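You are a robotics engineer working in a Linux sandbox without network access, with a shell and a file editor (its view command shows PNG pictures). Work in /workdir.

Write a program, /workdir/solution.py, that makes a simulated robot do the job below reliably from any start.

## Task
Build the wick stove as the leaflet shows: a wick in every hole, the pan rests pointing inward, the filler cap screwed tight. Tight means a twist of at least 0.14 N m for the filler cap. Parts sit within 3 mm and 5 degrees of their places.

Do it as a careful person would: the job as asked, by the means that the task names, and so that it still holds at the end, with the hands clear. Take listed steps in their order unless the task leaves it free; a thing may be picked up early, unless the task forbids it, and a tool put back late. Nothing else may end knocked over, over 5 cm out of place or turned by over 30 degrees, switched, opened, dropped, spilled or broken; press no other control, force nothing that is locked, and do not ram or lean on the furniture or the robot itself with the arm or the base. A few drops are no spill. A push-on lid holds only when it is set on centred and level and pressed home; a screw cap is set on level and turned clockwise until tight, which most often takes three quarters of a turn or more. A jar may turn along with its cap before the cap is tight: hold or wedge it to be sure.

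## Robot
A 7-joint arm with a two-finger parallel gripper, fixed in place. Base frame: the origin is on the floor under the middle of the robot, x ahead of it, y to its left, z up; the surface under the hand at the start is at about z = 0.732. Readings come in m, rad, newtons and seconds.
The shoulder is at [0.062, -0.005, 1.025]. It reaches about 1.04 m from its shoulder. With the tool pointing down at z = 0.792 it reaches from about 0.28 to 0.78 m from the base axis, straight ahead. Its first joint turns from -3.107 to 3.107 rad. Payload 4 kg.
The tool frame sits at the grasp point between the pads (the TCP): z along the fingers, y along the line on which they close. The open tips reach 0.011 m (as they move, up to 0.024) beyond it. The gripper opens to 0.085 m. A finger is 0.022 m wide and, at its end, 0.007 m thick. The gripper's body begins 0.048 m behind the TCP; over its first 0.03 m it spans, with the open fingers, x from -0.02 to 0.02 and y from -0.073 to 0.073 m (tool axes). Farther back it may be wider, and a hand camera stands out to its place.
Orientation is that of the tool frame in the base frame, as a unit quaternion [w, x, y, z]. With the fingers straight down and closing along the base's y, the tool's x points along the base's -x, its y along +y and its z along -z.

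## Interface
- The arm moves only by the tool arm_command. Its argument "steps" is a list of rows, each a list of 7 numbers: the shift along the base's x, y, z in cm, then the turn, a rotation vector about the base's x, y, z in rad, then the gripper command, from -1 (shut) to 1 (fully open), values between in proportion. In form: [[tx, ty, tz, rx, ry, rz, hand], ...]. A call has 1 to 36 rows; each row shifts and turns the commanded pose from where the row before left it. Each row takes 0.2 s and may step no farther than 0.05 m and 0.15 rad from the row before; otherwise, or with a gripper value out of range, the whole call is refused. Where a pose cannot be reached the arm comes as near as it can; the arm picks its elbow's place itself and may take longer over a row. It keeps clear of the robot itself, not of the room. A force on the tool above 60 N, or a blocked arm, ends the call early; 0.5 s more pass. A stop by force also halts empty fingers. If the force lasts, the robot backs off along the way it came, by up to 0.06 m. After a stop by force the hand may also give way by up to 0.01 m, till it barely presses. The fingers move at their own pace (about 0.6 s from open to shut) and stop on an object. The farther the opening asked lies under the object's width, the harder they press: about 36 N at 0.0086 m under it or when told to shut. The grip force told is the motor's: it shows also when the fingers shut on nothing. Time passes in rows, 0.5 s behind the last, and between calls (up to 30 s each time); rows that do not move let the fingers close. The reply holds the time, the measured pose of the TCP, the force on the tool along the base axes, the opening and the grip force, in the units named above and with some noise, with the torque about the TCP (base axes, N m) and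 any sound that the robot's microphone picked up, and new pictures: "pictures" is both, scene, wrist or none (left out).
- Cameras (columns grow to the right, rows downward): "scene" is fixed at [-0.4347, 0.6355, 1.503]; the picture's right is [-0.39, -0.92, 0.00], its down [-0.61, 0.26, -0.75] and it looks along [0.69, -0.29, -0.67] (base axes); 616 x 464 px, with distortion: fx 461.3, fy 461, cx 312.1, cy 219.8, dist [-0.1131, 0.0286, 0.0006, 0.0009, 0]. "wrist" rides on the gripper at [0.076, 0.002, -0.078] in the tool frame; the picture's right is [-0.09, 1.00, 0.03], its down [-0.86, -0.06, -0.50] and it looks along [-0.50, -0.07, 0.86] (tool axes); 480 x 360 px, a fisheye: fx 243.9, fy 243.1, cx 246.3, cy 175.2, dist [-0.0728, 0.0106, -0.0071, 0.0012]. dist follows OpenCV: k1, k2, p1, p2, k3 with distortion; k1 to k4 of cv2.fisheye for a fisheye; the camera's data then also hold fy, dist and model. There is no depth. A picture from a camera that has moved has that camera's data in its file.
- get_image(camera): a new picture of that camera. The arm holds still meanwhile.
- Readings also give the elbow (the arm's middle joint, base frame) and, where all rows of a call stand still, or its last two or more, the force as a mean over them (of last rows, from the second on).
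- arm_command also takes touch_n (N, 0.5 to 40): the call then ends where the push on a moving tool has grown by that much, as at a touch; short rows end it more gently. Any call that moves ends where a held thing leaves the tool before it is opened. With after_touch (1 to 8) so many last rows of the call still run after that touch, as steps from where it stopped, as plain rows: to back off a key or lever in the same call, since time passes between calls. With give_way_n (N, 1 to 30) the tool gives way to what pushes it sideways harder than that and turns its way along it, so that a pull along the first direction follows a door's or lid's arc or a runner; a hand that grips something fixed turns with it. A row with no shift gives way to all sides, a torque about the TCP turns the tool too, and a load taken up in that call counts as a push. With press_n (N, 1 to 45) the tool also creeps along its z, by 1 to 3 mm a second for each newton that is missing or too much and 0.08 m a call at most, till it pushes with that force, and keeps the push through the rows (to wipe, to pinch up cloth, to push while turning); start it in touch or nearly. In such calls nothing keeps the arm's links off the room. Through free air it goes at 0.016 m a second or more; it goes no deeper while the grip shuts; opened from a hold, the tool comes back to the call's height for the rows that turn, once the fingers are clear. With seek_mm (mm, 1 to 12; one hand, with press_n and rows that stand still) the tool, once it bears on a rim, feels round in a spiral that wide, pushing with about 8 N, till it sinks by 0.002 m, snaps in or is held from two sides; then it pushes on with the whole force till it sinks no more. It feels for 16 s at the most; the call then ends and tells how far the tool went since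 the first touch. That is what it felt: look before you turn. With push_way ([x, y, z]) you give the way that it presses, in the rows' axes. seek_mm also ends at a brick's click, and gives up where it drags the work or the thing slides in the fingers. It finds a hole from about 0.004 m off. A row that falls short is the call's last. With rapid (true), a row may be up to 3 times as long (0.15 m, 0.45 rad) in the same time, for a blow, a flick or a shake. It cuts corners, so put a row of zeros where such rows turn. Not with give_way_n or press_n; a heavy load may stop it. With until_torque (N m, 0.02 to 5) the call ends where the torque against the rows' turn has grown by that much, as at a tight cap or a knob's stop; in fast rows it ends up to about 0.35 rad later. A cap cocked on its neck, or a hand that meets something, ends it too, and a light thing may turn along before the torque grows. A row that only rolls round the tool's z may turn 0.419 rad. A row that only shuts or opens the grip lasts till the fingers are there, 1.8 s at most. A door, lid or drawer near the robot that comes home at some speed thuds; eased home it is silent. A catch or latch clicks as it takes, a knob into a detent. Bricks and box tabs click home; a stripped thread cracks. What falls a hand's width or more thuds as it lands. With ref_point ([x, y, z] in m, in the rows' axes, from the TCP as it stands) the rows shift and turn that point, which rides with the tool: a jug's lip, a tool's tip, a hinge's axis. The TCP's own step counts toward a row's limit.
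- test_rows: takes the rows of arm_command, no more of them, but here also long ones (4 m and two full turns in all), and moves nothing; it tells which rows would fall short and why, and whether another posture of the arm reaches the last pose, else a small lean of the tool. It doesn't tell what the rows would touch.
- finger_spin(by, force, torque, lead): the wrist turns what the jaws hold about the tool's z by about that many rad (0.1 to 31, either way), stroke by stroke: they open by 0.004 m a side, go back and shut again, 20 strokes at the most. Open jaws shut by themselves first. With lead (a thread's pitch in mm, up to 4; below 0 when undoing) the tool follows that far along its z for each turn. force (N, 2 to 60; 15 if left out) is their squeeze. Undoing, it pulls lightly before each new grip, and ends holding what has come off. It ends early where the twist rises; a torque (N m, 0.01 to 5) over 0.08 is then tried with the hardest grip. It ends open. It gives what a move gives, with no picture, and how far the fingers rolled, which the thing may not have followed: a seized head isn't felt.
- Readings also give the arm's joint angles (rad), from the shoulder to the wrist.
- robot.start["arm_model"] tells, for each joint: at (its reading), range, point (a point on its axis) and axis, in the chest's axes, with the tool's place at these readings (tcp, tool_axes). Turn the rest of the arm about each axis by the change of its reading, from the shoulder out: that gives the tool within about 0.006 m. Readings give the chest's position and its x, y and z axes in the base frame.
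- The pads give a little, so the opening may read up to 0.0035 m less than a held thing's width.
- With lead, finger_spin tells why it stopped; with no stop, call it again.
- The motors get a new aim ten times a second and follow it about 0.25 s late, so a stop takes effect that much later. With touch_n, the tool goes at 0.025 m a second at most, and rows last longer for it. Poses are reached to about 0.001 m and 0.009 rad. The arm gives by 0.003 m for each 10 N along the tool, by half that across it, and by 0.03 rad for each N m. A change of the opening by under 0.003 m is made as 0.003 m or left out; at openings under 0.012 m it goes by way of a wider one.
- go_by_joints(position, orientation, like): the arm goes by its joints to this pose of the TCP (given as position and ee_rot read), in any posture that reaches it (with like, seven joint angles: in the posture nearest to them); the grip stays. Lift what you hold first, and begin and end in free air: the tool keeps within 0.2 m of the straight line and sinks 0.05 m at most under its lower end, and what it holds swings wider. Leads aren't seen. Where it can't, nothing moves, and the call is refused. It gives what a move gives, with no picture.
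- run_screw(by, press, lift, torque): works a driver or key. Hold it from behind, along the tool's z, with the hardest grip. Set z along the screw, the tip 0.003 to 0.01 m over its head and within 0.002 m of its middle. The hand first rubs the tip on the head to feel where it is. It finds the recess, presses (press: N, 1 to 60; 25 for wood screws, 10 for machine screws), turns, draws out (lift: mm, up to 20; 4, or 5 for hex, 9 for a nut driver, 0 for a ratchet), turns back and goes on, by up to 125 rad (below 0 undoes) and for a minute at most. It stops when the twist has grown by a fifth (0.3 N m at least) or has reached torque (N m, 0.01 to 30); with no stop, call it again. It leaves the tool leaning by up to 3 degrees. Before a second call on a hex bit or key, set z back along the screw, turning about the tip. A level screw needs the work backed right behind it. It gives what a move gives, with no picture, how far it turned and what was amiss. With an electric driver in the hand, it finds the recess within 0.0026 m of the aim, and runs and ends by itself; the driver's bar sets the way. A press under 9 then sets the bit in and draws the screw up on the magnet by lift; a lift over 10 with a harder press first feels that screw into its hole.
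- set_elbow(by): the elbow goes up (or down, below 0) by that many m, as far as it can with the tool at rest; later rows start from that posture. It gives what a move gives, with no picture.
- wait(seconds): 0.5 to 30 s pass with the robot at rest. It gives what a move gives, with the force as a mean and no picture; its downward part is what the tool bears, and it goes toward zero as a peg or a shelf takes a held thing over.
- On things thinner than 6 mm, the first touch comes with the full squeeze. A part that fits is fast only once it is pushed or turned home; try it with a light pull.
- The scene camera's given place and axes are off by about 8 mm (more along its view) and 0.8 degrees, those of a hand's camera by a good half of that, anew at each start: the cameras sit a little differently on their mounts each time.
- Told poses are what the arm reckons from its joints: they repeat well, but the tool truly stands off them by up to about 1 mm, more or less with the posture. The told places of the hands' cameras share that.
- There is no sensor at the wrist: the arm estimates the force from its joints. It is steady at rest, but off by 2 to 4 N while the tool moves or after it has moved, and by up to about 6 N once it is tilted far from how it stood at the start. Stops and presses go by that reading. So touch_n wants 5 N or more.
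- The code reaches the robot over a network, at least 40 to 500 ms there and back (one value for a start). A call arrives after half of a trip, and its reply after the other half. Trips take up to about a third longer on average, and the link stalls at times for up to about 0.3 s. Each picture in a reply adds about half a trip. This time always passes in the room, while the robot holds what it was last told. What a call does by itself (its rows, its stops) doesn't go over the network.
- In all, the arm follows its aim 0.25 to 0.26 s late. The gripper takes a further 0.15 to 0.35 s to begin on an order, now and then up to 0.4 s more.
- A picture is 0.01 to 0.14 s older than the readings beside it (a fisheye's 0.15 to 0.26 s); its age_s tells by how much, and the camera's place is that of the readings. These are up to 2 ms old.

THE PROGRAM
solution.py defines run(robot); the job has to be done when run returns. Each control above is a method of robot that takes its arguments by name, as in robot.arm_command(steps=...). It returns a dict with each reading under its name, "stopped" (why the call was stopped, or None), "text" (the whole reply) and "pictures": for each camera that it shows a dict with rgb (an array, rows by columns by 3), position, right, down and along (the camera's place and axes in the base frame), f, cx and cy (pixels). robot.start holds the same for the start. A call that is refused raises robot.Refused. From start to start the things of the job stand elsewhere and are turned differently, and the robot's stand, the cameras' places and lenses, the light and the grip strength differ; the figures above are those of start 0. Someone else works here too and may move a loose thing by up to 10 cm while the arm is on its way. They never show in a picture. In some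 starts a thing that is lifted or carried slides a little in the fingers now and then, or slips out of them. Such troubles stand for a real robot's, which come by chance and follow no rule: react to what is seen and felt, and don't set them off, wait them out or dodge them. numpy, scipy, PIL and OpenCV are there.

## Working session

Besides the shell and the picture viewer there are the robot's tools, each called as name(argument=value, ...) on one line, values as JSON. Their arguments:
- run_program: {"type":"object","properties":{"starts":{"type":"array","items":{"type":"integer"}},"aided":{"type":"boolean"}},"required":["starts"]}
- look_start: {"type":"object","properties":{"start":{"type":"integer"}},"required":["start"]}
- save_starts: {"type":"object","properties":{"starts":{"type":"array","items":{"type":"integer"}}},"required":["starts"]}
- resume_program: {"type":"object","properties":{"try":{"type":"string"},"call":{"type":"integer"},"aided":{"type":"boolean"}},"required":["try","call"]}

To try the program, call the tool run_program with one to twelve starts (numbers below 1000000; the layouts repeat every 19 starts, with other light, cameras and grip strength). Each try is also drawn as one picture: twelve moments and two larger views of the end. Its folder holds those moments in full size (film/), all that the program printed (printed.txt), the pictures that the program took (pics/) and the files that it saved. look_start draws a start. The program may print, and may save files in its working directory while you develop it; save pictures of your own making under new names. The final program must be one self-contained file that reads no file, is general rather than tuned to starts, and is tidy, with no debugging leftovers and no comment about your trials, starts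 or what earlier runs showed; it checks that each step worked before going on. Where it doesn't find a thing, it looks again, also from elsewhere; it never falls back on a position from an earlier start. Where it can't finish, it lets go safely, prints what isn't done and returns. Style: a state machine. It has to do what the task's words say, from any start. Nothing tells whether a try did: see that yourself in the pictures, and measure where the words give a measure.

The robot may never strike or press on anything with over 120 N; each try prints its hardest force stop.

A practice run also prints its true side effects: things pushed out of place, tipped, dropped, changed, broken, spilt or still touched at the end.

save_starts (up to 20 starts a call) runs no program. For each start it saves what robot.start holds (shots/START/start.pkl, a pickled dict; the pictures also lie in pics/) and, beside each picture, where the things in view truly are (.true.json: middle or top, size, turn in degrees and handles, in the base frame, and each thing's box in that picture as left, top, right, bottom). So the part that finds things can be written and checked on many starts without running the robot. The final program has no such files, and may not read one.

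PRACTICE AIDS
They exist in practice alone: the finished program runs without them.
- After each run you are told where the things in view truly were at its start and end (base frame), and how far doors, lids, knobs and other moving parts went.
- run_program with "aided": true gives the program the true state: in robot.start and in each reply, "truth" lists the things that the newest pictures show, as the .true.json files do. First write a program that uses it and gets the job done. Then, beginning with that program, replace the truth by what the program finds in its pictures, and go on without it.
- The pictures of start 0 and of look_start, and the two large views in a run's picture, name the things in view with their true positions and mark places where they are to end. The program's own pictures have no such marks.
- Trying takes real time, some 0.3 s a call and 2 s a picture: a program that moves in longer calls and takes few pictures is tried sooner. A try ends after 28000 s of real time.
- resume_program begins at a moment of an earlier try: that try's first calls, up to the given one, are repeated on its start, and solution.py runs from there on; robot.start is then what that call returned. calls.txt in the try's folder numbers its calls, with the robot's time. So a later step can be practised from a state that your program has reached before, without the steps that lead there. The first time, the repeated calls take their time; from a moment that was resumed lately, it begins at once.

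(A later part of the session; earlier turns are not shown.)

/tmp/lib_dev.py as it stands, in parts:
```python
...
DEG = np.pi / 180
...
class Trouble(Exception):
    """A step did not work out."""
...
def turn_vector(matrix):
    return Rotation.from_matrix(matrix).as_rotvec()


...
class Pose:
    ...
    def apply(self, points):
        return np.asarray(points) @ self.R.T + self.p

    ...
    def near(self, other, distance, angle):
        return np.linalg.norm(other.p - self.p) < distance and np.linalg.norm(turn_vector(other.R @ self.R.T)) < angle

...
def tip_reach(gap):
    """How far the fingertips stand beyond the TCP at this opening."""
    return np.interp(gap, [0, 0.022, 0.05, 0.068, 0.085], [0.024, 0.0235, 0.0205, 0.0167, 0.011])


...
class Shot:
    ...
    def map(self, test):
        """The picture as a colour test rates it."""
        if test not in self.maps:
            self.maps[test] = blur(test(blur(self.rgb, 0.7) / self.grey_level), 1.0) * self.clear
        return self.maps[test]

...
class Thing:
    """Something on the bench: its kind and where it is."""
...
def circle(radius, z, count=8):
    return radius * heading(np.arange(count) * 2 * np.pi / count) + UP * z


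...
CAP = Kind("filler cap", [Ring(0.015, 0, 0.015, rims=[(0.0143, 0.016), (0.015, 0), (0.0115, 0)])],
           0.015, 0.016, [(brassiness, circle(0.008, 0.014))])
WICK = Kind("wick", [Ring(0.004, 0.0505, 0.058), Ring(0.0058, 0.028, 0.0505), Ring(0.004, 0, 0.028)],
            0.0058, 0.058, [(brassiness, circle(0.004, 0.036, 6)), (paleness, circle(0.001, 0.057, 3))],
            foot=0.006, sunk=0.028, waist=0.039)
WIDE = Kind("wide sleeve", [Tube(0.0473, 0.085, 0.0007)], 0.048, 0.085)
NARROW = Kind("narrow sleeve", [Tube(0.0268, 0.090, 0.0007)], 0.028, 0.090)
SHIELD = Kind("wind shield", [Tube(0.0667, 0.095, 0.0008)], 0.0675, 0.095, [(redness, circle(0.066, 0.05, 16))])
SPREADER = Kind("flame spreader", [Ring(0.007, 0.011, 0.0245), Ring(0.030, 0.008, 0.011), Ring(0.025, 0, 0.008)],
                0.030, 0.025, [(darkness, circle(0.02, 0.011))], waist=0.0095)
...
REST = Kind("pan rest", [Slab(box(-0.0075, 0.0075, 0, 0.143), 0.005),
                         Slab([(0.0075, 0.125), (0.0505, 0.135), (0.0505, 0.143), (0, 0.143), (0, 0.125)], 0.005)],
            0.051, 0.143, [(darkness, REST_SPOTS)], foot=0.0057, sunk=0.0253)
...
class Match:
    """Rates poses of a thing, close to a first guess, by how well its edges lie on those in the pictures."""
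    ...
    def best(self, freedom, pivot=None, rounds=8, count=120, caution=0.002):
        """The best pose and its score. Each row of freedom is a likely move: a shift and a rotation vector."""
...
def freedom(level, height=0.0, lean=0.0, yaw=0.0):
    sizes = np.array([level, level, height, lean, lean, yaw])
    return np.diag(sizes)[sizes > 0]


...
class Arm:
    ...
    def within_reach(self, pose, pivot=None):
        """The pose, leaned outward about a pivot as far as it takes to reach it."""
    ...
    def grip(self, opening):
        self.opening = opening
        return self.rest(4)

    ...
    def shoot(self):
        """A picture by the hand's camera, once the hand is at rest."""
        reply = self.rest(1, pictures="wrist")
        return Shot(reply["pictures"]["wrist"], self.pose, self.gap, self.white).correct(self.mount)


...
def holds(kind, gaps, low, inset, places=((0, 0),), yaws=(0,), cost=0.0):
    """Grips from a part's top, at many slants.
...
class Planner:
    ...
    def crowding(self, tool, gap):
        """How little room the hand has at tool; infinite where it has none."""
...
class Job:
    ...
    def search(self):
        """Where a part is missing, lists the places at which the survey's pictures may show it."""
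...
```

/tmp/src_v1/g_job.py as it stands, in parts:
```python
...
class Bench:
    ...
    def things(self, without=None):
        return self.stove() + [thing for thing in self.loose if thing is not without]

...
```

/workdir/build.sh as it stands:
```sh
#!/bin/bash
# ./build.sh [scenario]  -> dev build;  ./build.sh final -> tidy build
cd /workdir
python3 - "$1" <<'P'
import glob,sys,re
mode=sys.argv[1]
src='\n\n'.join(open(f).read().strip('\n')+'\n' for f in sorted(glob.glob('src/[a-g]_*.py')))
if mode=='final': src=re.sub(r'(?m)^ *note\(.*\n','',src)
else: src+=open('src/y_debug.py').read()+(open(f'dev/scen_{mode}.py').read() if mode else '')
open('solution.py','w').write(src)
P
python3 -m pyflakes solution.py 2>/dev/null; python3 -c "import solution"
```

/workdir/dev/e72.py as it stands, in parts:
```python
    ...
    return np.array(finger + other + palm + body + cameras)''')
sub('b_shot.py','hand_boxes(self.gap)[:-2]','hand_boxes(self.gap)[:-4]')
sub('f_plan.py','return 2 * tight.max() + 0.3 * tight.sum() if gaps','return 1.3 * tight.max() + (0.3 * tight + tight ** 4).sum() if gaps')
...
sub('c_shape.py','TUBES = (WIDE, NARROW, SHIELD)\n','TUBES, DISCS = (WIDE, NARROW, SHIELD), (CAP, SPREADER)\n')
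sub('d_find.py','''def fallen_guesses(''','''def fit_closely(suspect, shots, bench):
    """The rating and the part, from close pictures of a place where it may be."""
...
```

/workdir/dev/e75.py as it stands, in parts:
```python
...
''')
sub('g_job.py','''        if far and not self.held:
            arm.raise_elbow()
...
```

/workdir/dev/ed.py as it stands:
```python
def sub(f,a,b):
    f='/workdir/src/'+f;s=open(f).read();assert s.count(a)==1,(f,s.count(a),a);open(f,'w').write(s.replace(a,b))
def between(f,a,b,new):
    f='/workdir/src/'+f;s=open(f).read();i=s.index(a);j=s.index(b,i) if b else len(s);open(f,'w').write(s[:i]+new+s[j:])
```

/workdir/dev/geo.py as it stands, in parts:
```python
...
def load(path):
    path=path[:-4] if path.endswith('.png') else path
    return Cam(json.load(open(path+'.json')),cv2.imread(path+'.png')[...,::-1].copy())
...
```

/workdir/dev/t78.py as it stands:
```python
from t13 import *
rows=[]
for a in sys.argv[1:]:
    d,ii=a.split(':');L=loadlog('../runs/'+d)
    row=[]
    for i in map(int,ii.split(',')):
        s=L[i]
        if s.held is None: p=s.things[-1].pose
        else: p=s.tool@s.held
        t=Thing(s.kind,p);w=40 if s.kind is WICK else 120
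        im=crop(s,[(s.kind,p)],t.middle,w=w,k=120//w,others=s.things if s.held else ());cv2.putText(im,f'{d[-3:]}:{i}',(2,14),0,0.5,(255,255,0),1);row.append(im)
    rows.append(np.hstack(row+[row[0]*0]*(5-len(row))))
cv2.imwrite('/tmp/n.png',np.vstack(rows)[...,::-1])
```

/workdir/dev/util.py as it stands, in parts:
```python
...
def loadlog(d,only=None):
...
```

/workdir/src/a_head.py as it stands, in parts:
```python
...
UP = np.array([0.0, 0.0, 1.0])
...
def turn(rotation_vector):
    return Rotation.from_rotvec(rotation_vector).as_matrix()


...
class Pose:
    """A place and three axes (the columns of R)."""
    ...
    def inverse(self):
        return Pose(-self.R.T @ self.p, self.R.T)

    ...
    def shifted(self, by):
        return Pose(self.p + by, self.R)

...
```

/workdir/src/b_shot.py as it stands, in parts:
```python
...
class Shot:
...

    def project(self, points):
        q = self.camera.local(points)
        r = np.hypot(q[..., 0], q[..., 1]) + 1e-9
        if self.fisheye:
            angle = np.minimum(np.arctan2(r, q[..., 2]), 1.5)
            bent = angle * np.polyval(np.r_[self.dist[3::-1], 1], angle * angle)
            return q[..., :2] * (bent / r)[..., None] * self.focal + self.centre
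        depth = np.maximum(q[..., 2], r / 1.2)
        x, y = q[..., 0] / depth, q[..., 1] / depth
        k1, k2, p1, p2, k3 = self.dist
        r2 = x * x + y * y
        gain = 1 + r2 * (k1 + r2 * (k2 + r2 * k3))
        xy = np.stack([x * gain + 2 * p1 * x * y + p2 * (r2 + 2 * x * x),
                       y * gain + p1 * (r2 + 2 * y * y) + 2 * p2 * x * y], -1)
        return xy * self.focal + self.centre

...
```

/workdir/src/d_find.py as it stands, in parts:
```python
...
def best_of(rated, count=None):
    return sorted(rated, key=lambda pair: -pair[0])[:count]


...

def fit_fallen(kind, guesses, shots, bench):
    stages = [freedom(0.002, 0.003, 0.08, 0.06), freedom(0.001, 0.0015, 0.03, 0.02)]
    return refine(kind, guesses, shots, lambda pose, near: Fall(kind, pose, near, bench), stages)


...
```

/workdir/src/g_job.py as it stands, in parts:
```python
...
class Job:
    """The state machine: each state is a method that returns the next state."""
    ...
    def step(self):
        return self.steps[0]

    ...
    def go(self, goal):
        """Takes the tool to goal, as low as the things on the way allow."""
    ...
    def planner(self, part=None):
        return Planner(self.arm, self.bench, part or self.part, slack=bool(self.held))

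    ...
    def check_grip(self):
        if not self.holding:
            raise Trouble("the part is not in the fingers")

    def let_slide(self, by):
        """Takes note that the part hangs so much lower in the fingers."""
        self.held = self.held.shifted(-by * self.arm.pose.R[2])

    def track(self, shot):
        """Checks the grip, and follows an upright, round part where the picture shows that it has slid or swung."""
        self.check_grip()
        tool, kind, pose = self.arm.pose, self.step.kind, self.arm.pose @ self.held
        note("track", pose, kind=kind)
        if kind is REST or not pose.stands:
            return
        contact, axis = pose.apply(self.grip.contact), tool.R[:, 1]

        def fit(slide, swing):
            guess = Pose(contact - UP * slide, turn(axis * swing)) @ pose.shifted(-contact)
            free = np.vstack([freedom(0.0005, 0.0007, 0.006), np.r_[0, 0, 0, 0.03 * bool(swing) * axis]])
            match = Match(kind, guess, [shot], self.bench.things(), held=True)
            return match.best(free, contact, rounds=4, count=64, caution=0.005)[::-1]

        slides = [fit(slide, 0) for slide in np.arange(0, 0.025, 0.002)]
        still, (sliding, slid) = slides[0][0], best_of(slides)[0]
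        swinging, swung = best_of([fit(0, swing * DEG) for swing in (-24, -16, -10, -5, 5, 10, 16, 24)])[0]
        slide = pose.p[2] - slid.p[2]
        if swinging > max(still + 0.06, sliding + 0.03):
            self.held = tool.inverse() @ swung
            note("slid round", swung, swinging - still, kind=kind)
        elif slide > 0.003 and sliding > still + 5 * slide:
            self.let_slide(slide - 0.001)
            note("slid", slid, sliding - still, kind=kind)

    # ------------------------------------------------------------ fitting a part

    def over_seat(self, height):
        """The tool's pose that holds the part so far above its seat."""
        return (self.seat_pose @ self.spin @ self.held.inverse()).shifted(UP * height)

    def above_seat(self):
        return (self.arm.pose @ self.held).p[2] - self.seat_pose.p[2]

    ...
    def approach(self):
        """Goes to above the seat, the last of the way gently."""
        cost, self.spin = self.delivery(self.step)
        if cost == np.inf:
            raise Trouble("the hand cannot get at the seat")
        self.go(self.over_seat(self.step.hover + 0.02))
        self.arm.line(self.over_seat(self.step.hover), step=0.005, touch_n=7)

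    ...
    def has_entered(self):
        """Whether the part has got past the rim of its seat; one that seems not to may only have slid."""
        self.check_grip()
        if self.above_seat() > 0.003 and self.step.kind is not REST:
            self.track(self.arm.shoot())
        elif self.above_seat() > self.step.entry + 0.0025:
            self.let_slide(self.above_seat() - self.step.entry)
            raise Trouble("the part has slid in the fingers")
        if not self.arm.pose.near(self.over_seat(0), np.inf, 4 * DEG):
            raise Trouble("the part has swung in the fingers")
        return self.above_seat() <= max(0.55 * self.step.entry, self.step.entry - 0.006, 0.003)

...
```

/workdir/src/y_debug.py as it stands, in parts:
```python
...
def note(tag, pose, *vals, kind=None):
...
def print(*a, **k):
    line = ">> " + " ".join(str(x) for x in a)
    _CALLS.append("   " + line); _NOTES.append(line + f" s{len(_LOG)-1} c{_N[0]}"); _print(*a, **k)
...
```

View /tmp/n.png

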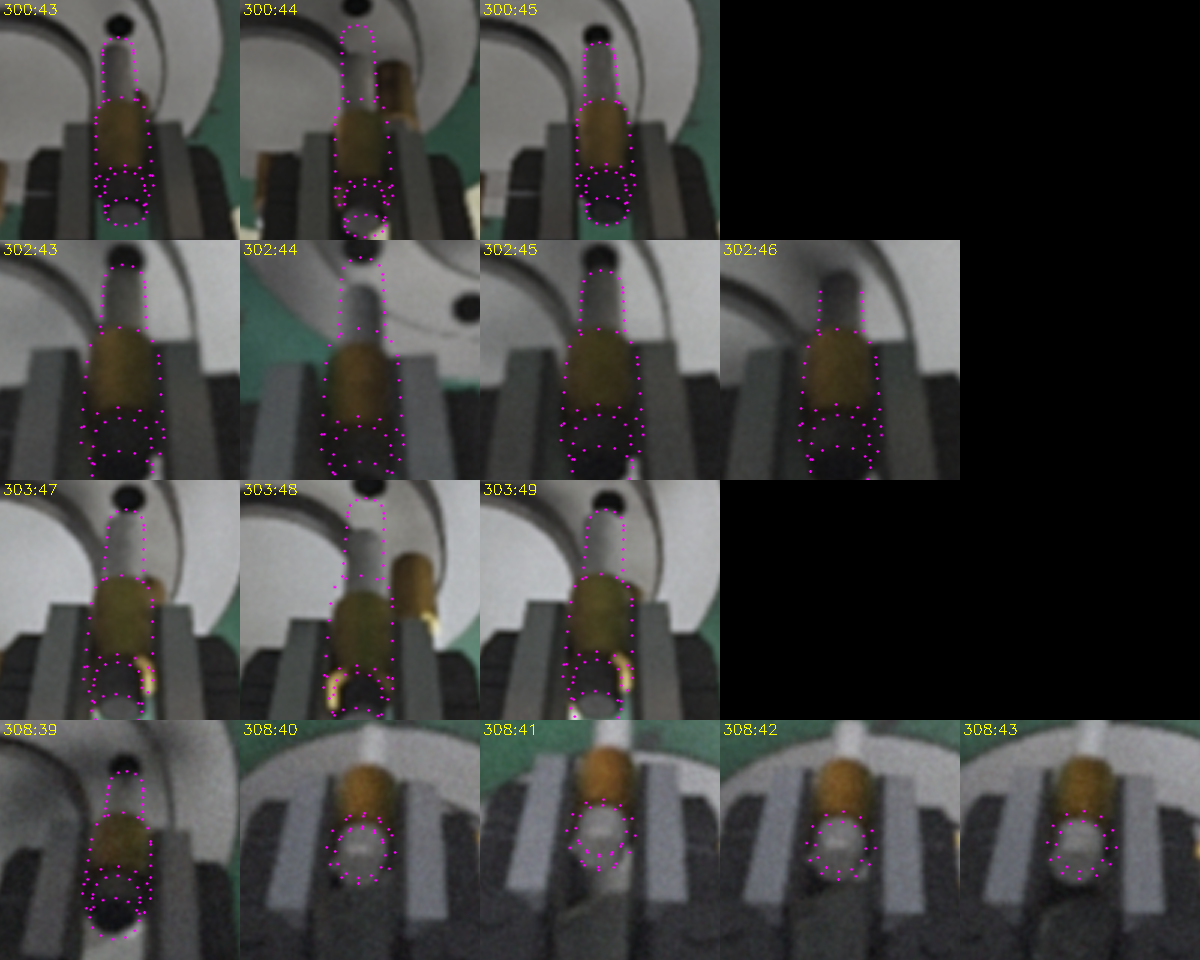

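```bash
cd /workdir; python3 - <<'E'
import glob,re,collections
n=collections.Counter()
for f in sorted(glob.glob('runs/*/notes.txt')):
    for l in open(f):
        m=re.search(r'^(\D+?)( \d)?: track (s\d+).* err (\S+) (\S+) (\S+) tilt (\S+)/(\S+)',l)
        if m:
            n[m[1]]+=1;e=[float(x) for x in m.groups()[3:]]
            if m[1]!='pan rest' and abs(e[3]-e[4])>3.5 and abs(e[3]+e[4]-180)>3.5 and max(map(abs,e[:3]))<30: print(f[5:-10],l.strip())
print(n)
E
grep "slid round" runs/*/notes.txt | grep -v 035_ | cut -c6-120
cd dev; OMP_NUM_THREADS=1 python3 t78.py 035_start307:63,64,70,71,72 035_start307:77,78  035_start302:84,85 035_start304:21,22
```

```text
010_start0 wick 1: track s25 c421 0.22 err -1.1 1.4 -2.4 tilt 0.1/6
010_start0 wick 1: track s40 c466 0.32 err -0.3 -0.1 -2.8 tilt 0.0/6
010_start3 wick 2: track s30 c183 0.32 err -1.3 0.9 -4.1 tilt 0.2/7
014_start1 wind shield: track s78 c308 0.50 0.50 -1.63 2.80 err -2.5 -2.6 -0.7 tilt 0.0/4
014_start1 wind shield: track s79 c312 0.49 0.49 -1.45 2.80 err -3.0 -2.9 -1.1 tilt 0.4/4
014_start1 wind shield: track s80 c316 0.48 0.48 -1.59 2.80 err -2.7 -2.6 -0.9 tilt 0.2/4
014_start1 wind shield: track s81 c319 0.51 0.51 -1.90 2.80 err -3.2 -2.6 -0.5 tilt 0.3/4
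014_start1 wind shield: track s82 c323 0.49 0.49 -1.78 2.80 err -2.8 -2.7 -1.1 tilt 0.4/4
014_start1 wind shield: track s83 c329 0.49 0.49 -1.69 2.80 err -2.9 -3.1 -0.8 tilt 0.3/4
014_start1 wind shield: track s84 c335 0.52 0.52 -1.40 2.80 err -2.9 -2.5 -1.2 tilt 0.1/4
014_start1 wind shield: track s85 c338 0.51 0.51 -1.73 2.80 err -2.7 -2.6 -1.5 tilt 0.4/4
014_start1 wind shield: track s87 c347 0.48 0.48 -2.04 2.80 err -2.4 -3.2 -1.4 tilt 0.2/4
014_start1 wind shield: track s88 c350 0.46 0.46 -2.03 2.80 err -2.7 -3.4 -1.2 tilt 0.2/4
014_start1 wind shield: track s89 c353 0.49 0.49 -2.38 2.80 err -3.0 -2.9 -1.7 tilt 0.2/4
014_start1 wind shield: track s90 c359 0.52 0.52 -1.74 2.80 err -2.4 -3.0 -1.9 tilt 0.3/4
014_start12 wind shield: track s70 c276 0.41 0.41 0.95 3.60 err 0.3 2.0 -2.8 tilt 0.4/4
014_start12 wind shield: track s71 c279 0.47 0.47 0.75 3.60 err 1.0 2.1 -2.3 tilt 0.2/4
014_start12 wind shield: track s72 c284 0.44 0.44 1.15 3.60 err 1.1 2.0 -2.9 tilt 0.2/5
014_start12 wind shield: track s73 c290 0.48 0.48 -0.38 3.60 err 1.1 2.7 -2.0 tilt 0.2/5
014_start12 wind shield: track s74 c293 0.50 0.50 1.43 3.20 err 0.9 2.6 -2.5 tilt 0.1/5
014_start12 wind shield: track s75 c296 0.50 0.50 -0.44 3.20 err 0.8 3.1 -1.8 tilt 0.2/5
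014_start12 wind shield: track s76 c299 0.52 0.52 0.74 3.20 err 1.9 2.2 -1.5 tilt 0.1/5
014_start12 wind shield: track s77 c302 0.45 0.45 1.76 3.20 err 0.8 2.4 -2.3 tilt 0.2/5
014_start12 wind shield: track s78 c305 0.44 0.44 1.50 3.20 err 1.6 2.4 -2.8 tilt 0.4/5
014_start12 wind shield: track s79 c309 0.43 0.43 1.37 3.20 err 1.7 2.0 -2.6 tilt 0.3/5
014_start12 wind shield: track s80 c314 0.50 0.50 0.11 3.20 err 1.5 1.8 -2.2 tilt 0.3/5
014_start12 wind shield: track s81 c319 0.51 0.51 0.07 3.20 err 1.6 2.3 -2.5 tilt 0.1/5
014_start12 wind shield: track s82 c324 0.50 0.50 1.22 3.20 err 1.5 1.9 -1.3 tilt 0.3/5
014_start12 wind shield: track s83 c330 0.49 0.49 -0.02 3.20 err 1.1 2.8 -1.5 tilt 0.3/5
014_start9 wind shield: track s80 c333 0.52 0.52 2.06 3.20 err 5.0 2.8 -1.8 tilt 0.4/6
014_start9 wind shield: track s81 c339 0.44 0.44 2.55 3.20 err 4.5 3.5 -1.7 tilt 0.3/6
014_start9 wind shield: track s82 c345 0.46 0.46 3.81 3.20 err 4.8 2.6 -2.2 tilt 0.2/6
014_start9 wind shield: track s83 c351 0.49 0.49 1.68 3.20 err 4.8 2.9 -2.3 tilt 0.3/6
014_start9 wind shield: track s84 c355 0.51 0.51 2.19 3.20 err 4.1 2.6 -2.4 tilt 0.3/6
014_start9 wind shield: track s85 c361 0.46 0.46 3.72 3.20 err 4.2 3.0 -2.0 tilt 0.1/6
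014_start9 wind shield: track s86 c366 0.43 0.43 3.78 3.20 err 4.4 3.0 -2.0 tilt 0.1/6
014_start9 wind shield: track s87 c369 0.44 0.44 2.38 3.20 err 4.8 2.4 -1.9 tilt 0.1/6
014_start9 wind shield: track s88 c372 0.45 0.46 4.73 3.20 err 4.4 2.3 -2.2 tilt 0.1/6
014_start9 wind shield: track s89 c376 0.49 0.49 1.81 3.20 err 5.2 2.6 -2.2 tilt 0.3/6
014_start9 wind shield: track s90 c382 0.52 0.52 2.30 3.20 err 4.2 2.7 -1.4 tilt 0.1/6
014_start9 wind shield: track s91 c388 0.52 0.52 2.29 3.20 err 3.9 2.5 -1.7 tilt 0.4/5
014_start9 wind shield: track s92 c391 0.49 0.50 4.38 3.20 err 4.6 2.6 -1.6 tilt 0.3/6
014_start9 wind shield: track s93 c397 0.45 0.45 1.99 3.20 err 5.1 2.6 -2.6 tilt 0.4/6
017_start5 wick 3: track s95 c347 0.29 0.29 -0.44 11.80 err -1.2 -1.8 -0.6 tilt 0.2/8
017_start5 wick 3: track s96 c351 0.30 0.30 -0.72 11.80 err -1.5 -1.8 -1.3 tilt 0.1/10
017_start5 wick 3: track s97 c357 0.29 0.29 -0.68 11.80 err -1.3 -1.6 -1.3 tilt 0.3/10
017_start5 wick 3: track s98 c363 0.29 0.31 0.51 11.80 err -1.1 -1.8 -1.4 tilt 0.2/8
017_start5 wick 3: track s99 c366 0.29 0.29 -0.51 11.80 err -0.9 -1.7 -1.4 tilt 0.2/8
017_start5 wick 3: track s100 c372 0.29 0.31 0.29 11.80 err -0.6 -1.3 -1.0 tilt 0.2/8
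017_start5 wick 3: track s101 c375 0.28 0.28 -0.26 11.80 err -1.5 -1.5 -1.6 tilt 0.2/8
017_start5 wick 3: track s102 c380 0.31 0.31 -0.61 11.80 err -0.6 -0.8 -1.3 tilt 0.3/7
017_start5 wick 3: track s103 c386 0.32 0.32 -0.60 11.80 err -1.1 -1.0 -1.5 tilt 0.4/6
017_start5 wick 3: track s104 c390 0.31 0.31 0.28 11.80 err -0.6 -0.9 -1.6 tilt 0.3/6
017_start5 wick 3: track s105 c396 0.31 0.33 -0.18 11.80 err -0.7 -1.1 -1.6 tilt 0.2/6
017_start6 wick 3: track s78 c270 0.47 0.47 -0.18 11.90 err -0.0 0.1 1.1 tilt 0.2/4
017_start6 wick 3: track s79 c273 0.45 0.45 -0.67 11.90 err -0.2 0.3 1.0 tilt 0.3/5
017_start6 wick 3: track s80 c279 0.44 0.44 -0.83 11.90 err -0.7 1.2 1.1 tilt 0.4/6
017_start6 wick 3: track s81 c285 0.42 0.42 -0.60 11.90 err -1.3 0.6 0.8 tilt 0.1/7
017_start6 wick 3: track s82 c290 0.39 0.39 0.10 11.90 err -1.6 1.8 0.4 tilt 0.2/9
017_start6 wick 3: track s83 c296 0.34 0.35 1.94 11.60 err -1.4 1.7 0.3 tilt 0.2/11
017_start6 wick 3: track s84 c302 0.31 0.31 2.09 11.60 err -2.8 1.5 0.3 tilt 0.4/12
017_start6 wick 3: track s85 c305 0.31 0.31 0.05 11.60 err -2.8 1.7 0.0 tilt 0.0/13
034_start11 wick 6: track s48 c249  err 1.1 -1.9 -0.9 tilt 0.2/5
034_start6 wick 2: track s33 c164  err 1.8 0.1 0.1 tilt 0.4/4
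034_start6 wick 2: track s34 c171  err 1.4 -0.4 -0.0 tilt 0.4/4
034_start6 wick 2: track s35 c178  err 0.8 0.0 -0.1 tilt 0.2/4
034_start6 wick 2: track s36 c185  err 1.3 -0.2 -0.2 tilt 0.3/4
034_start6 wick 2: track s37 c192  err 0.6 -0.5 -0.5 tilt 0.3/5
034_start6 wick 2: track s38 c199  err 1.0 -0.8 -0.3 tilt 0.5/5
034_start6 wick 2: track s39 c206  err 1.6 -0.0 -0.2 tilt 0.3/5
034_start6 narrow sleeve: track s185 c721  err 3.2 0.9 7.7 tilt 0.2/9
034_start6 narrow sleeve: track s186 c729  err 3.2 0.3 7.7 tilt 0.4/9
034_start6 narrow sleeve: track s187 c736  err 2.8 0.2 7.2 tilt 0.2/9
034_start6 narrow sleeve: track s188 c743  err 3.0 0.2 7.4 tilt 0.5/9
034_start6 narrow sleeve: track s189 c750  err 2.7 0.7 7.6 tilt 0.1/9
034_start6 narrow sleeve: track s190 c755  err 3.3 1.8 7.2 tilt 0.2/7
034_start6 narrow sleeve: track s191 c760  err 3.3 1.4 7.8 tilt 0.3/7
034_start6 narrow sleeve: track s192 c766  err 4.1 2.9 7.8 tilt 0.3/5
034_start6 narrow sleeve: track s193 c771  err 7.4 8.6 6.5 tilt 0.2/5
034_start6 narrow sleeve: track s194 c774  err 11.9 19.2 2.6 tilt 0.4/20
034_start6 narrow sleeve: track s195 c778  err 14.0 24.3 -0.7 tilt 0.1/29
034_start6 narrow sleeve: track s196 c782  err 14.6 24.8 -1.0 tilt 0.1/30
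034_start6 narrow sleeve: track s197 c789  err 14.1 24.7 -0.6 tilt 0.2/30
034_start6 narrow sleeve: track s198 c796  err 14.5 26.1 -1.8 tilt 0.3/32
034_start6 narrow sleeve: track s199 c803  err 14.3 26.2 -1.3 tilt 0.1/32
034_start6 narrow sleeve: track s200 c810  err 14.7 26.5 -2.1 tilt 0.0/34
034_start6 narrow sleeve: track s201 c816  err 15.0 26.9 -3.5 tilt 0.2/35
034_start6 narrow sleeve: track s202 c821  err 29.5 17.8 -5.6 tilt 0.1/41
034_start6 narrow sleeve: track s205 c837  err 14.2 24.6 -0.7 tilt 0.0/33
034_start6 narrow sleeve: track s206 c842  err 14.9 25.5 -1.1 tilt 0.4/34
034_start6 narrow sleeve: track s207 c847  err 15.8 28.0 -3.2 tilt 0.1/38
034_start6 narrow sleeve: track s208 c851  err 16.7 29.3 -5.0 tilt 0.1/42
034_start6 narrow sleeve: track s210 c859  err 14.4 26.4 -1.7 tilt 0.2/35
034_start6 narrow sleeve: track s211 c867  err 14.6 27.8 -2.5 tilt 0.2/39
034_start6 narrow sleeve: track s212 c874  err 14.8 27.3 -3.7 tilt 0.1/39
034_start6 narrow sleeve: track s214 c882  err 14.0 24.8 -1.2 tilt 0.3/36
034_start6 narrow sleeve: track s215 c885  err -28.8 27.6 -12.3 tilt 0.1/54
034_start6 narrow sleeve: track s216 c888  err 15.2 28.5 -4.0 tilt 0.1/39
Counter({'wick': 1006, 'flame spreader': 486, 'pan rest': 333, 'wind shield': 169, 'narrow sleeve': 152, 'wide sleeve': 115})
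026_start238/notes.txt:wick 7: slid round s51 c256 0.06
026_start243/notes.txt:wick 4: slid round s39 c191 0.07
026_start243/notes.txt:wick 4: slid round s40 c194 0.13
026_start270/notes.txt:wick 4: slid round s39 c196 0.06
026_start270/notes.txt:wick 4: slid round s40 c199 0.08
026_start270/notes.txt:wick 5: slid round s45 c225 0.06
026_start270/notes.txt:wick 5: slid round s47 c232 0.09
029_start0/notes.txt:filler cap: slid round s39 c99 0.09
029_start1/notes.txt:filler cap: slid round s39 c99 0.24
029_start1/notes.txt:wide sleeve: slid round s96 c418 0.11 err 0.6 0.4 0.0 tilt 2.5/2
029_start5/notes.txt:filler cap: slid round s81 c193 0.20
029_start9/notes.txt:filler cap: slid round s39 c98 0.09
029_start9/notes.txt:filler cap: slid round s48 c140 0.06
029_start9/notes.txt:filler cap: slid round s54 c173 0.07
029_start9/notes.txt:filler cap: slid round s61 c208 0.08
029_start9/notes.txt:filler cap: slid round s67 c236 0.10
029_start9/notes.txt:filler cap: slid round s77 c295 0.07
029_start9/notes.txt:filler cap: slid round s83 c331 0.18
029_start9/notes.txt:filler cap: slid round s84 c336 0.10
034_start10/notes.txt:wick 1: slid round s27 c133 0.06 err 0.4 0.1 -0.2 tilt 2.9/0
034_start10/notes.txt:wide sleeve: slid round s114 c472 0.08 err 0.5 0.2 -0.2 tilt 2.1/2
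034_start11/notes.txt:wick 6: slid round s47 c246 0.07 err -1.2 2.0 -0.5 tilt 5.5/0
034_start11/notes.txt:wick 6: slid round s48 c249 0.15 err -0.5 0.5 -0.7 tilt 6.9/5
034_start11/notes.txt:wick 7: slid round s53 c279 0.07 err -1.2 -0.2 -0.7 tilt 3.1/1
034_start13/notes.txt:wick 2: slid round s31 c144 0.06 err 0.4 -0.2 -0.8 tilt 2.7/0
034_start16/notes.txt:wick 2: slid round s31 c146 0.07 err -0.3 -0.2 0.0 tilt 2.6/0
034_start6/notes.txt:wick 2: slid round s31 c153 0.08 err -0.5 -0.2 -0.2 tilt 3.5/0
034_start6/notes.txt:narrow sleeve: slid round s192 c766 0.09 err 7.1 7.8 8.2 tilt 9.4/5
034_start6/notes.txt:narrow sleeve: slid round s193 c771 0.12 err 11.6 17.1 8.4 tilt 15.3/5
034_start6/notes.txt:narrow sleeve: slid round s201 c816 0.07 err 16.7 30.1 -3.0 tilt 6.1/35
034_start6/notes.txt:narrow sleeve: slid round s204 c832 0.07 err 26.2 14.9 -7.1 tilt 8.4/45
034_start6/notes.txt:narrow sleeve: slid round s206 c842 0.06 err 16.5 28.1 -0.6 tilt 4.5/34
034_start6/notes.txt:narrow sleeve: slid round s208 c851 0.08 err 18.3 33.2 -4.5 tilt 6.4/42
034_start6/notes.txt:narrow sleeve: slid round s209 c856 0.12 err 27.5 -7.1 -7.7 tilt 12.7/48
034_start6/notes.txt:narrow sleeve: slid round s212 c874 0.08 err 21.1 38.3 -1.2 tilt 19.2/39
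034_start6/notes.txt:narrow sleeve: slid round s213 c879 0.13 err 22.5 -13.2 -12.1 tilt 22.4/58
034_start6/notes.txt:narrow sleeve: slid round s214 c882 0.06 err 19.9 35.8 0.6 tilt 17.5/36
034_start6/notes.txt:narrow sleeve: slid round s215 c885 0.11 err -23.2 22.2 -12.3 tilt 12.1/54
034_start6/notes.txt:narrow sleeve: slid round s216 c888 0.06 err 17.4 31.9 -3.5 tilt 7.1/39
```

View /tmp/n.png

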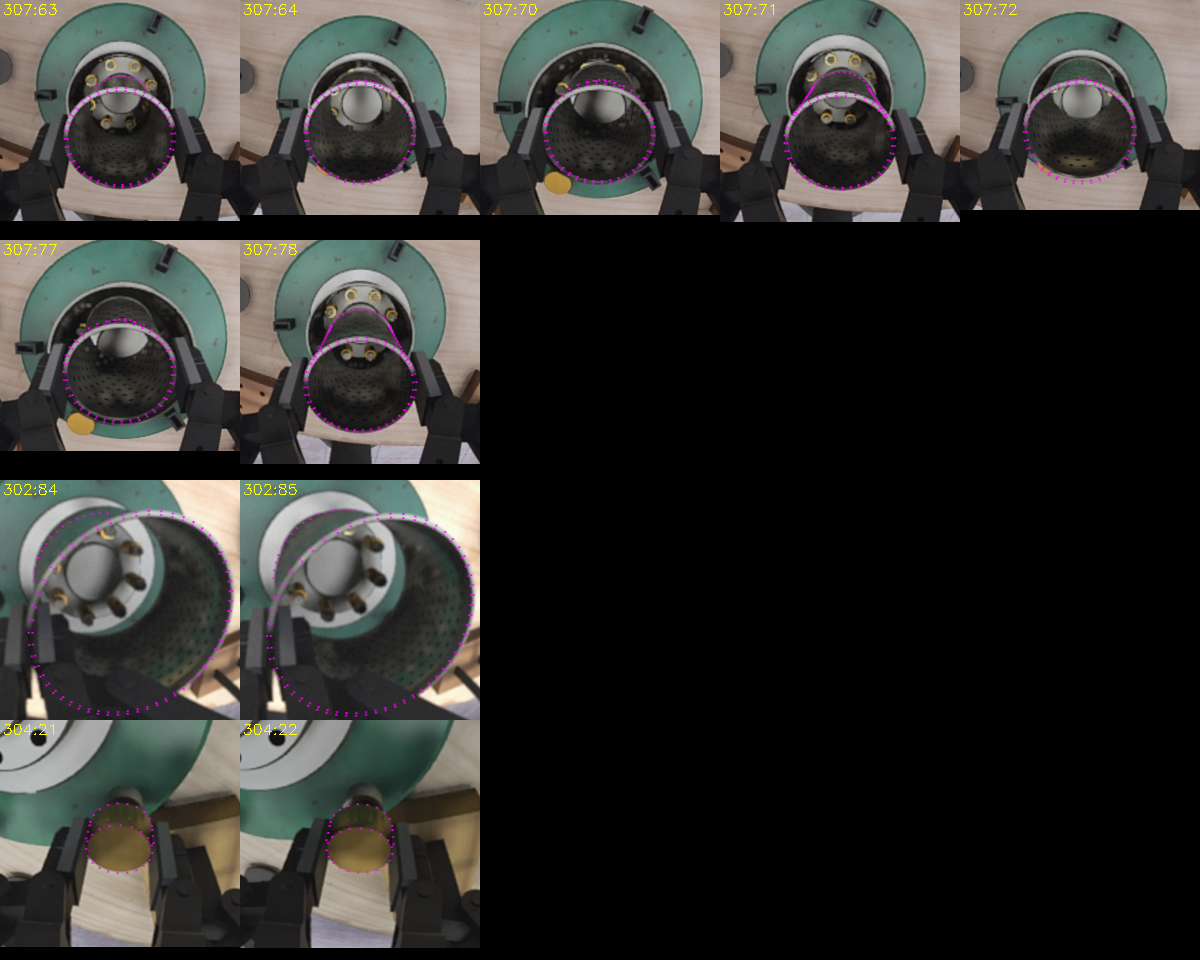

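```bash
cd /workdir; sed -n 1,30p src/a_head.py; grep -n "def stands" -A4 src/a_head.py; cat src/e_arm.py
```

```text
"""Builds the wick stove in the leaflet's order.

Filler cap, eight wicks, wide sleeve, narrow sleeve, flame spreader, wind shield, three pan rests.
Lengths are in m and angles in rad. The heights of the parts count from the surface they stand on.
"""
from collections import Counter
from contextlib import contextmanager, suppress
from dataclasses import dataclass, replace
from enum import Enum, auto
from functools import cache, cached_property, partial
from itertools import chain, product

import cv2
import numpy as np
from scipy.optimize import least_squares, linear_sum_assignment
from scipy.spatial import ConvexHull
from scipy.spatial.transform import Rotation

DEG = np.pi / 180
UP = np.array([0.0, 0.0, 1.0])

# The robot
BENCH_GUESS = 0.731
ALOFT = BENCH_GUESS + 0.33   # a height at which the tool is clear of everything
REACH = 0.712            # farthest wrist from the shoulder that leaves the elbow bent
FOLD = 0.228             # nearest wrist to the shoulder
WRIST = 0.310            # from the wrist back to the TCP
FULL_GAP = 0.085
LIFT = 0.036             # straight up, to get a part out of its rack

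126:    def stands(self):
127-        return self.tilt < 15 * DEG
128-
129-
130-def upright(p, yaw=0.0):
# ---------------------------------------------------------------- the arm

class Arm:
    """Moves the tool between poses and keeps the newest readings."""

    def __init__(self, robot):
        self.robot = robot
        self.shoulder = np.array(robot.start["chest position"]) + robot.start["arm_model"]["point"][1]
        self.mount, self.white = np.zeros(6), np.ones(3)
        self.pivot = np.zeros(3)     # in the tool frame: what stays on its way when the tool has to lean
        self.opening = FULL_GAP
        self.take(robot.start)

    def take(self, reply):
        self.reply, self.pose, self.gap = reply, tool_pose(reply), reply["finger_gap"]
        return reply

    def azimuth(self, point):
        return bearing(np.asarray(point) - self.shoulder)

    def stretch(self, pose):
        return np.linalg.norm(pose.p - WRIST * pose.R[:, 2] - self.shoulder)

    def twist(self, pose):
        """The last joint's angle, near enough: 0 with the camera on the far side, +-pi at its ends."""
        return wrap(yaw_of(pose.R) - self.azimuth(pose.p - WRIST * pose.R[:, 2]) - np.pi)

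    def allowed(self, point, yaw):
        """The yaw nearest to this one that keeps the last joint off its ends, with the tool above point."""
        far = self.azimuth(point) + np.pi
        return far + np.clip(wrap(yaw - far), -150 * DEG, 150 * DEG)

    def within_reach(self, pose, pivot=None):
        """The pose, leaned outward about a pivot as far as it takes to reach it."""
        pivot = pose.apply(self.pivot) if pivot is None else pivot
        axis = heading(self.azimuth(pivot) - np.pi / 2)
        for lean in np.arange(0, 60, 0.5) * DEG:
            R = turn(axis * lean)
            leaned = Pose(pivot + R @ (pose.p - pivot), R @ pose.R)
            if self.stretch(leaned) <= REACH:
                return leaned
        raise Trouble("a pose is out of reach")

    def send(self, rows, **options):
        hand = float(np.clip(2 * self.opening / FULL_GAP - 1, -1, 1))
        steps = [[float(v) for v in row] + [hand] for row in rows]
        options.setdefault("pictures", "none")
        return self.take(self.robot.arm_command(steps=steps, **options))

    def rest(self, rows, **options):
        return self.send(np.zeros((rows, 6)), **options)

    def grip(self, opening):
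        self.opening = opening
        return self.rest(4)

    def raise_elbow(self):
        """Brings back an elbow that has wandered off to the side."""
        if abs(self.reply["joint angles"][2]) > 0.7:
            self.take(self.robot.set_elbow(by=0.2))

    def unwind(self):
        """Turns back a wrist that has flipped over in a strong lean: aloft, with the hand in line with the forearm."""
        *_, roll, bend, twist = self.reply["joint angles"]
        if abs(roll) > np.pi / 2 and bend < 0:
            azimuth, twist = self.azimuth(self.pose.p), -np.sign(twist) * np.pi / 2
            pose = Pose(at_height(self.shoulder + 0.6 * heading(azimuth), ALOFT),
                        turn(50 * DEG * heading(azimuth - np.pi / 2)) @ pointing_down(azimuth + np.pi + twist))
            self.follow(self.route(pose, ALOFT))
            self.raise_elbow()
            orientation = np.roll(Rotation.from_matrix(pose.R).as_quat(), 1).tolist()
            posture = np.array([azimuth, 0.25, 0, 2.0, 0, 0, twist]).tolist()
            with suppress(self.robot.Refused):
                self.take(self.robot.go_by_joints(position=pose.p.tolist(), orientation=orientation, like=posture))

    def rows_through(self, poses):
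        return [np.r_[(b.p - a.p) * 100, turn_vector(b.R @ a.R.T)] for a, b in zip([self.pose] + poses, poses)]

    def line(self, goal, step=0.02, **options):
        """One call along the straight line to goal. Tells why it stopped early, if it did."""
        shift, spin = goal.p - self.pose.p, turn_vector(goal.R @ self.pose.R.T)
        count = int(np.clip(np.ceil(max(np.linalg.norm(shift) / step, np.linalg.norm(spin) / 0.1)), 1, 36))
        return self.send([np.r_[shift * 100, spin] / count] * count, **options)["stopped"]

    def settle(self, goal, within=0.0005):
        """Small moves until the tool stands at goal."""
        for _ in range(4):
            if (np.linalg.norm((goal.p - self.pose.p) * [1, 1, 0.5]) < within
                    and np.linalg.norm(turn_vector(goal.R @ self.pose.R.T)) < 0.006):
                break
            if self.line(goal):
                raise Trouble("the arm was stopped: " + self.reply["stopped"])

    def sweep(self, start, twist, goal):
        """Poses on the way round the shoulder, with the wrist turning the way that its range allows."""
        def describe(pose, twist):
            azimuth, yaw = self.azimuth(pose.p), yaw_of(pose.R)
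            relative = twist + wrap(yaw - azimuth - np.pi - twist)
            lean = turn_vector(turn(-UP * azimuth) @ pose.R @ pointing_down(yaw).T @ turn(UP * azimuth))
            return np.r_[azimuth, level_distance(pose.p, self.shoulder), pose.p[2], relative, lean]
        a, b = describe(start, twist), describe(goal, self.twist(goal))
        span = max(np.linalg.norm((b - a)[:3] * [max(a[1], b[1]), 1, 1]) / 0.01,
                   (abs((b - a)[0] + (b - a)[3]) + np.linalg.norm((b - a)[4:])) / 0.03)
        poses = []
        for t in np.linspace(0, 1, int(span) + 2)[1:]:
            azimuth, radius, z, relative, *lean = a + (b - a) * t
            R = turn(UP * azimuth) @ turn(lean) @ pointing_down(relative + np.pi)
            poses.append(self.within_reach(Pose(at_height(self.shoulder + radius * heading(azimuth), z), R)))
        return poses

    def route(self, goal, height):
        """Closely spaced poses: up to height, round to above goal, and down to it."""
        twist = self.twist(self.pose)
        twist += 2 * np.pi * round((self.reply["joint angles"][6] - twist) / (2 * np.pi))
        top = max(height, min(self.pose.p[2], goal.p[2]))
        first, second = self.pose.raised_to(max(top, self.pose.p[2])), goal.raised_to(max(top, goal.p[2]))
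        up = [self.within_reach(self.pose.raised_to(z)) for z in np.arange(self.pose.p[2], first.p[2], 0.01)[1:]]
        down = [self.within_reach(goal.raised_to(z)) for z in np.arange(goal.p[2], second.p[2], 0.01)[::-1]]
        return up, self.sweep(first, twist, second), down

    def follow(self, route):
        poses, last = [], self.pose
        for leg in route:
            for pose, following in zip(leg, leg[1:] + [None]):
                if (following is None or np.linalg.norm(following.p - last.p) > 0.042
                        or np.linalg.norm(turn_vector(following.R @ last.R.T)) > 0.135):
                    poses.append(pose)
                    last = pose
        while poses:
            if not self.pose.near(poses[0], 0.049, 0.147):
                self.line(poses[0])
            stopped = self.send(self.rows_through(poses[:36]))["stopped"]
            if stopped:
                raise Trouble("the arm was stopped: " + stopped)
            lags = [np.linalg.norm(self.rows_through([pose])[0] * [1, 1, 1, 30, 30, 30]) for pose in poses[:36]]
            poses = poses[1 + np.flatnonzero(lags < np.min(lags) + 1)[-1]:]
        if not self.pose.near(last, 0.006, 0.04):
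            self.line(last)
            if not self.pose.near(last, 0.01, 0.06):
                raise Trouble("the arm fell short")

    def view(self, target, aim, yaw, pitch=0.0, roll=0.0):
        """The tool's pose that has target at aim, a point in the tool frame."""
        R = pointing_down(yaw, pitch, roll)
        return self.within_reach(Pose(target - R @ aim, R), target)

    def shoot(self):
        """A picture by the hand's camera, once the hand is at rest."""
        reply = self.rest(1, pictures="wrist")
        return Shot(reply["pictures"]["wrist"], self.pose, self.gap, self.white).correct(self.mount)
```

```bash
cd /workdir/dev; cp -r ../src /workdir/dev/src_035; cat > /tmp/e.py <<'E'
from ed import *
sub('a_head.py','from dataclasses','from copy import copy\nfrom dataclasses')
sub('b_shot.py','''    def project(self, points):''','''    def moved_to(self, tool):
        """The picture as if taken with the tool at another pose, which is true of whatever the hand holds."""
        twin = copy(self)
        twin.tool, twin.camera = tool, tool @ self.tool.inverse() @ self.camera
        return twin

    def project(self, points):''')
sub('d_find.py','''def fit_fallen(kind''','''def fit_held(part, contact, shots, slide=0.0, swing=0.0):
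    """The evidence for a round part's pose in the fingers, near where a slide or a swing would leave it, and that pose."""
    axis = shots[0].tool.R[:, 1]
    guess = Pose(contact - UP * slide, turn(axis * swing)) @ part.pose.shifted(-contact)
    free = np.vstack([freedom(0.0005, 0.0007, 0.006), np.r_[0, 0, 0, 0.03 * bool(swing) * axis]])
    match = Match(part.kind, guess, shots, held=True)
    pose, score = match.best(free, contact, rounds=4, count=64, caution=0.005)
    return score, match.weight, pose


def fit_fallen(kind''')
E
python3 -c "import sys;sys.path.insert(0,'.');exec(open('/tmp/e.py').read())"
cat > t79.py <<'E'
# collect held-part shots from runs
from t13 import *
out=[]
for d in sorted(glob.glob('../runs/035_*')+glob.glob('../runs/034_*')+glob.glob('../runs/029_*')):
  for f in sorted(glob.glob(d+'/log*.pkl')):
    log=pickle.load(open(f,'rb'))[1]
    for i,r in enumerate(log):
        if r['held'] and r['tag'].startswith('carry') and not r['step'].startswith('pan'):
            r['src']=f[8:-4]+f':{i}';out.append(r)
pickle.dump((None,out),open('held.pkl','wb'));print(len(out))
E
OMP_NUM_THREADS=1 python3 t79.py; ls -la held.pkl
```

```text
438
-rw-r--r-- 1 agent agent 120220034 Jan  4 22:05 held.pkl
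```

```bash
cd /workdir/dev; cat > t80.py <<'E'
from t13 import *
L=loadlog('',only='held.pkl');seen=set();res=[]
for n,s in enumerate(L):
    key=(s.r['src'].split('/')[0],s.step)
    if key in seen or not key[0].startswith('035'): L[n]=None;continue
    seen.add(key);k=s.kind;pose=s.tool@s.held
    z={WICK:0.047,CAP:0.01,NARROW:0.08,SPREADER:0.019,WIDE:0.073,SHIELD:0.086}[k]
    c=s.tool.apply([0,0,tip_reach(s.gap)-0.008]);ax=s.tool.R[:,1]
    for off in (0,8,-14):
        p=Pose(c,turn(ax*off*DEG))@pose.shifted(-c);t=Thing(k,p)
        F=[fit_held(t,c,[s],0,sw*DEG) for sw in (0,-24,-16,-10,-5,5,10,16,24)]
        res.append((key,k.name,off,[(a,w,turn_vector(q.R@pose.R.T)@ax/DEG) for a,w,q in F]))
    L[n]=None
pickle.dump(res,open('/tmp/sw.pkl','wb'))
E
OMP_NUM_THREADS=1 timeout 570 python3 t80.py; cat > t81.py <<'E'
import pickle,numpy as np
R=pickle.load(open('/tmp/sw.pkl','rb'))
for name in sorted({r[1] for r in R}):
  for b in (None,0.1,0.2,0.3):
    o=[]
    for th in (0.03,0.06):
      for off in (0,8,-14):
        e=[]
        for key,k,f,F in R:
            if k!=name or f!=off: continue
            F=np.array(F);ev=F[:,0] if b is None else (F[:,0]-b)*F[:,1]/F[:,1].max()
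            i=ev.argmax();e.append(abs(F[i,2]) if ev[i]>ev[0]+th else abs(off))
        e=np.array(e);o.append('%2d/%2d'%((e>4).sum(),(e>abs(off)+3).sum()))
      o.append('|')
    print(name[:8].ljust(8),str(b).ljust(4),len(e),*o)
E
python3 t81.py
```

```text
filler c None 12  0/ 1  0/ 0  0/ 0 |  0/ 0  0/ 0  0/ 0 |
filler c 0.1  12  0/ 1  0/ 0  0/ 0 |  0/ 0  0/ 0  0/ 0 |
filler c 0.2  12  0/ 1  0/ 0  0/ 0 |  0/ 0  0/ 0  0/ 0 |
filler c 0.3  12  0/ 1  0/ 0  0/ 0 |  0/ 0  0/ 0  0/ 0 |
flame sp None 12  0/ 0  1/ 0  0/ 0 |  0/ 0  3/ 0  2/ 0 |
flame sp 0.1  12  0/ 1  3/ 0  3/ 0 |  0/ 0  8/ 0  3/ 0 |
flame sp 0.2  12  0/ 0  2/ 0  2/ 0 |  0/ 0  7/ 0  3/ 0 |
flame sp 0.3  12  0/ 0  2/ 0  0/ 0 |  0/ 0  6/ 0  1/ 0 |
narrow s None 12  1/ 1  2/ 0  3/ 0 |  0/ 0  3/ 0  4/ 0 |
narrow s 0.1  12  2/ 2  3/ 0  2/ 0 |  1/ 1  3/ 0  2/ 0 |
narrow s 0.2  12  2/ 2  3/ 0  2/ 0 |  1/ 1  3/ 0  4/ 0 |
narrow s 0.3  12  2/ 2  3/ 0  3/ 0 |  0/ 0  3/ 0  4/ 0 |
wick     None 96 20/22 42/ 0 27/ 2 |  4/ 4 60/ 0 28/ 1 |
wick     0.1  96 28/30 57/ 0 41/ 0 |  7/ 7 70/ 0 43/ 0 |
wick     0.2  96 24/25 54/ 0 37/ 0 |  4/ 4 69/ 0 38/ 0 |
wick     0.3  96 24/25 50/ 0 34/ 1 |  3/ 3 68/ 0 36/ 1 |
wide sle None 12  0/ 1  0/ 0  0/ 0 |  0/ 1  0/ 0  0/ 0 |
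wide sle 0.1  12  0/ 1  0/ 0  0/ 0 |  0/ 1  0/ 0  0/ 0 |
wide sle 0.2  12  0/ 1  0/ 0  0/ 0 |  0/ 1  0/ 0  0/ 0 |
wide sle 0.3  12  0/ 1  0/ 0  0/ 0 |  0/ 1  0/ 0  0/ 0 |
wind shi None 12  0/ 0  0/ 0  0/ 0 |  0/ 0  0/ 0  0/ 0 |
wind shi 0.1  12  0/ 0  0/ 0  0/ 0 |  0/ 0  0/ 0  0/ 0 |
wind shi 0.2  12  0/ 0  0/ 0  0/ 0 |  0/ 0  0/ 0  0/ 0 |
wind shi 0.3  12  0/ 0  0/ 0  0/ 0 |  0/ 0  0/ 0  0/ 0 |
```

```bash
cd /workdir/dev; cat > /tmp/e.py <<'E'
from ed import *
between('d_find.py','def fit_held(','def fit_fallen(','''def fit_held(part, contact, shots, others, slide=0.0, swing=0.0):
    """The score and the pose of a round part in the fingers, near where a slide or a swing about contact would leave it."""
    axis = shots[0].tool.R[:, 1]
    guess = Pose(contact - UP * slide, turn(axis * swing)) @ part.pose.shifted(-contact)
    free = np.vstack([freedom(0.0005, 0.0007, 0.006), np.r_[0, 0, 0, 0.03 * bool(swing) * axis]])
    return Match(part.kind, guess, shots, others, held=True).best(free, contact, rounds=4, count=64, caution=0.005)[::-1]


''')
between('g_job.py','    def track(self','    # ------------------------------------------------------------ fitting a part','''    def track(self, shot):
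        """Checks the grip, and follows an upright, round part where the picture shows that it has slid."""
        self.check_grip()
        part = Thing(self.step.kind, self.arm.pose @ self.held)
        note("track", part.pose, kind=part.kind)
        if part.kind is REST or not part.pose.stands:
            return
        contact = part.pose.apply(self.grip.contact)
        fits = [fit_held(part, contact, [shot], self.bench.things(), slide) for slide in np.arange(0, 0.025, 0.002)]
        score, pose = best_of(fits)[0]
        slide = part.pose.p[2] - pose.p[2]
        if slide > 0.003 and score > fits[0][0] + 5 * slide:
            self.let_slide(slide - 0.001)
            note("slid", pose, score - fits[0][0], slide * 1000, kind=part.kind)

''')
sub('g_job.py','''        if not self.arm.pose.near(self.over_seat(0), np.inf, 4 * DEG):
            raise Trouble("the part has swung in the fingers")
''','')
E
python3 -c "import sys;sys.path.insert(0,'.');exec(open('/tmp/e.py').read())"
cat > scen_sight.py <<'E'

_carry = Job.carry
def _carry2(self):
    state = _carry(self); arm = self.arm
    for offset in circle(0.03, 0.03, 4):
        pose = arm.within_reach(self.over_seat(self.step.hover).shifted(offset))
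        if self.planner().crowding(pose, arm.gap) < 1:
            self.go(pose); arm.shoot(); note("track", arm.pose @ self.held, kind=self.step.kind)
    self.approach()
    return state
Job.carry = _carry2
_leaflet = leaflet
_choose = Job.choose
def _choose2(self):
    self.steps = [s for s in self.steps if s.kind in (WICK, WIDE, NARROW, SPREADER)]
    return _choose(self)
Job.choose = _choose2
E
cd ..; ./build.sh sight
```

```text
(no output)
```

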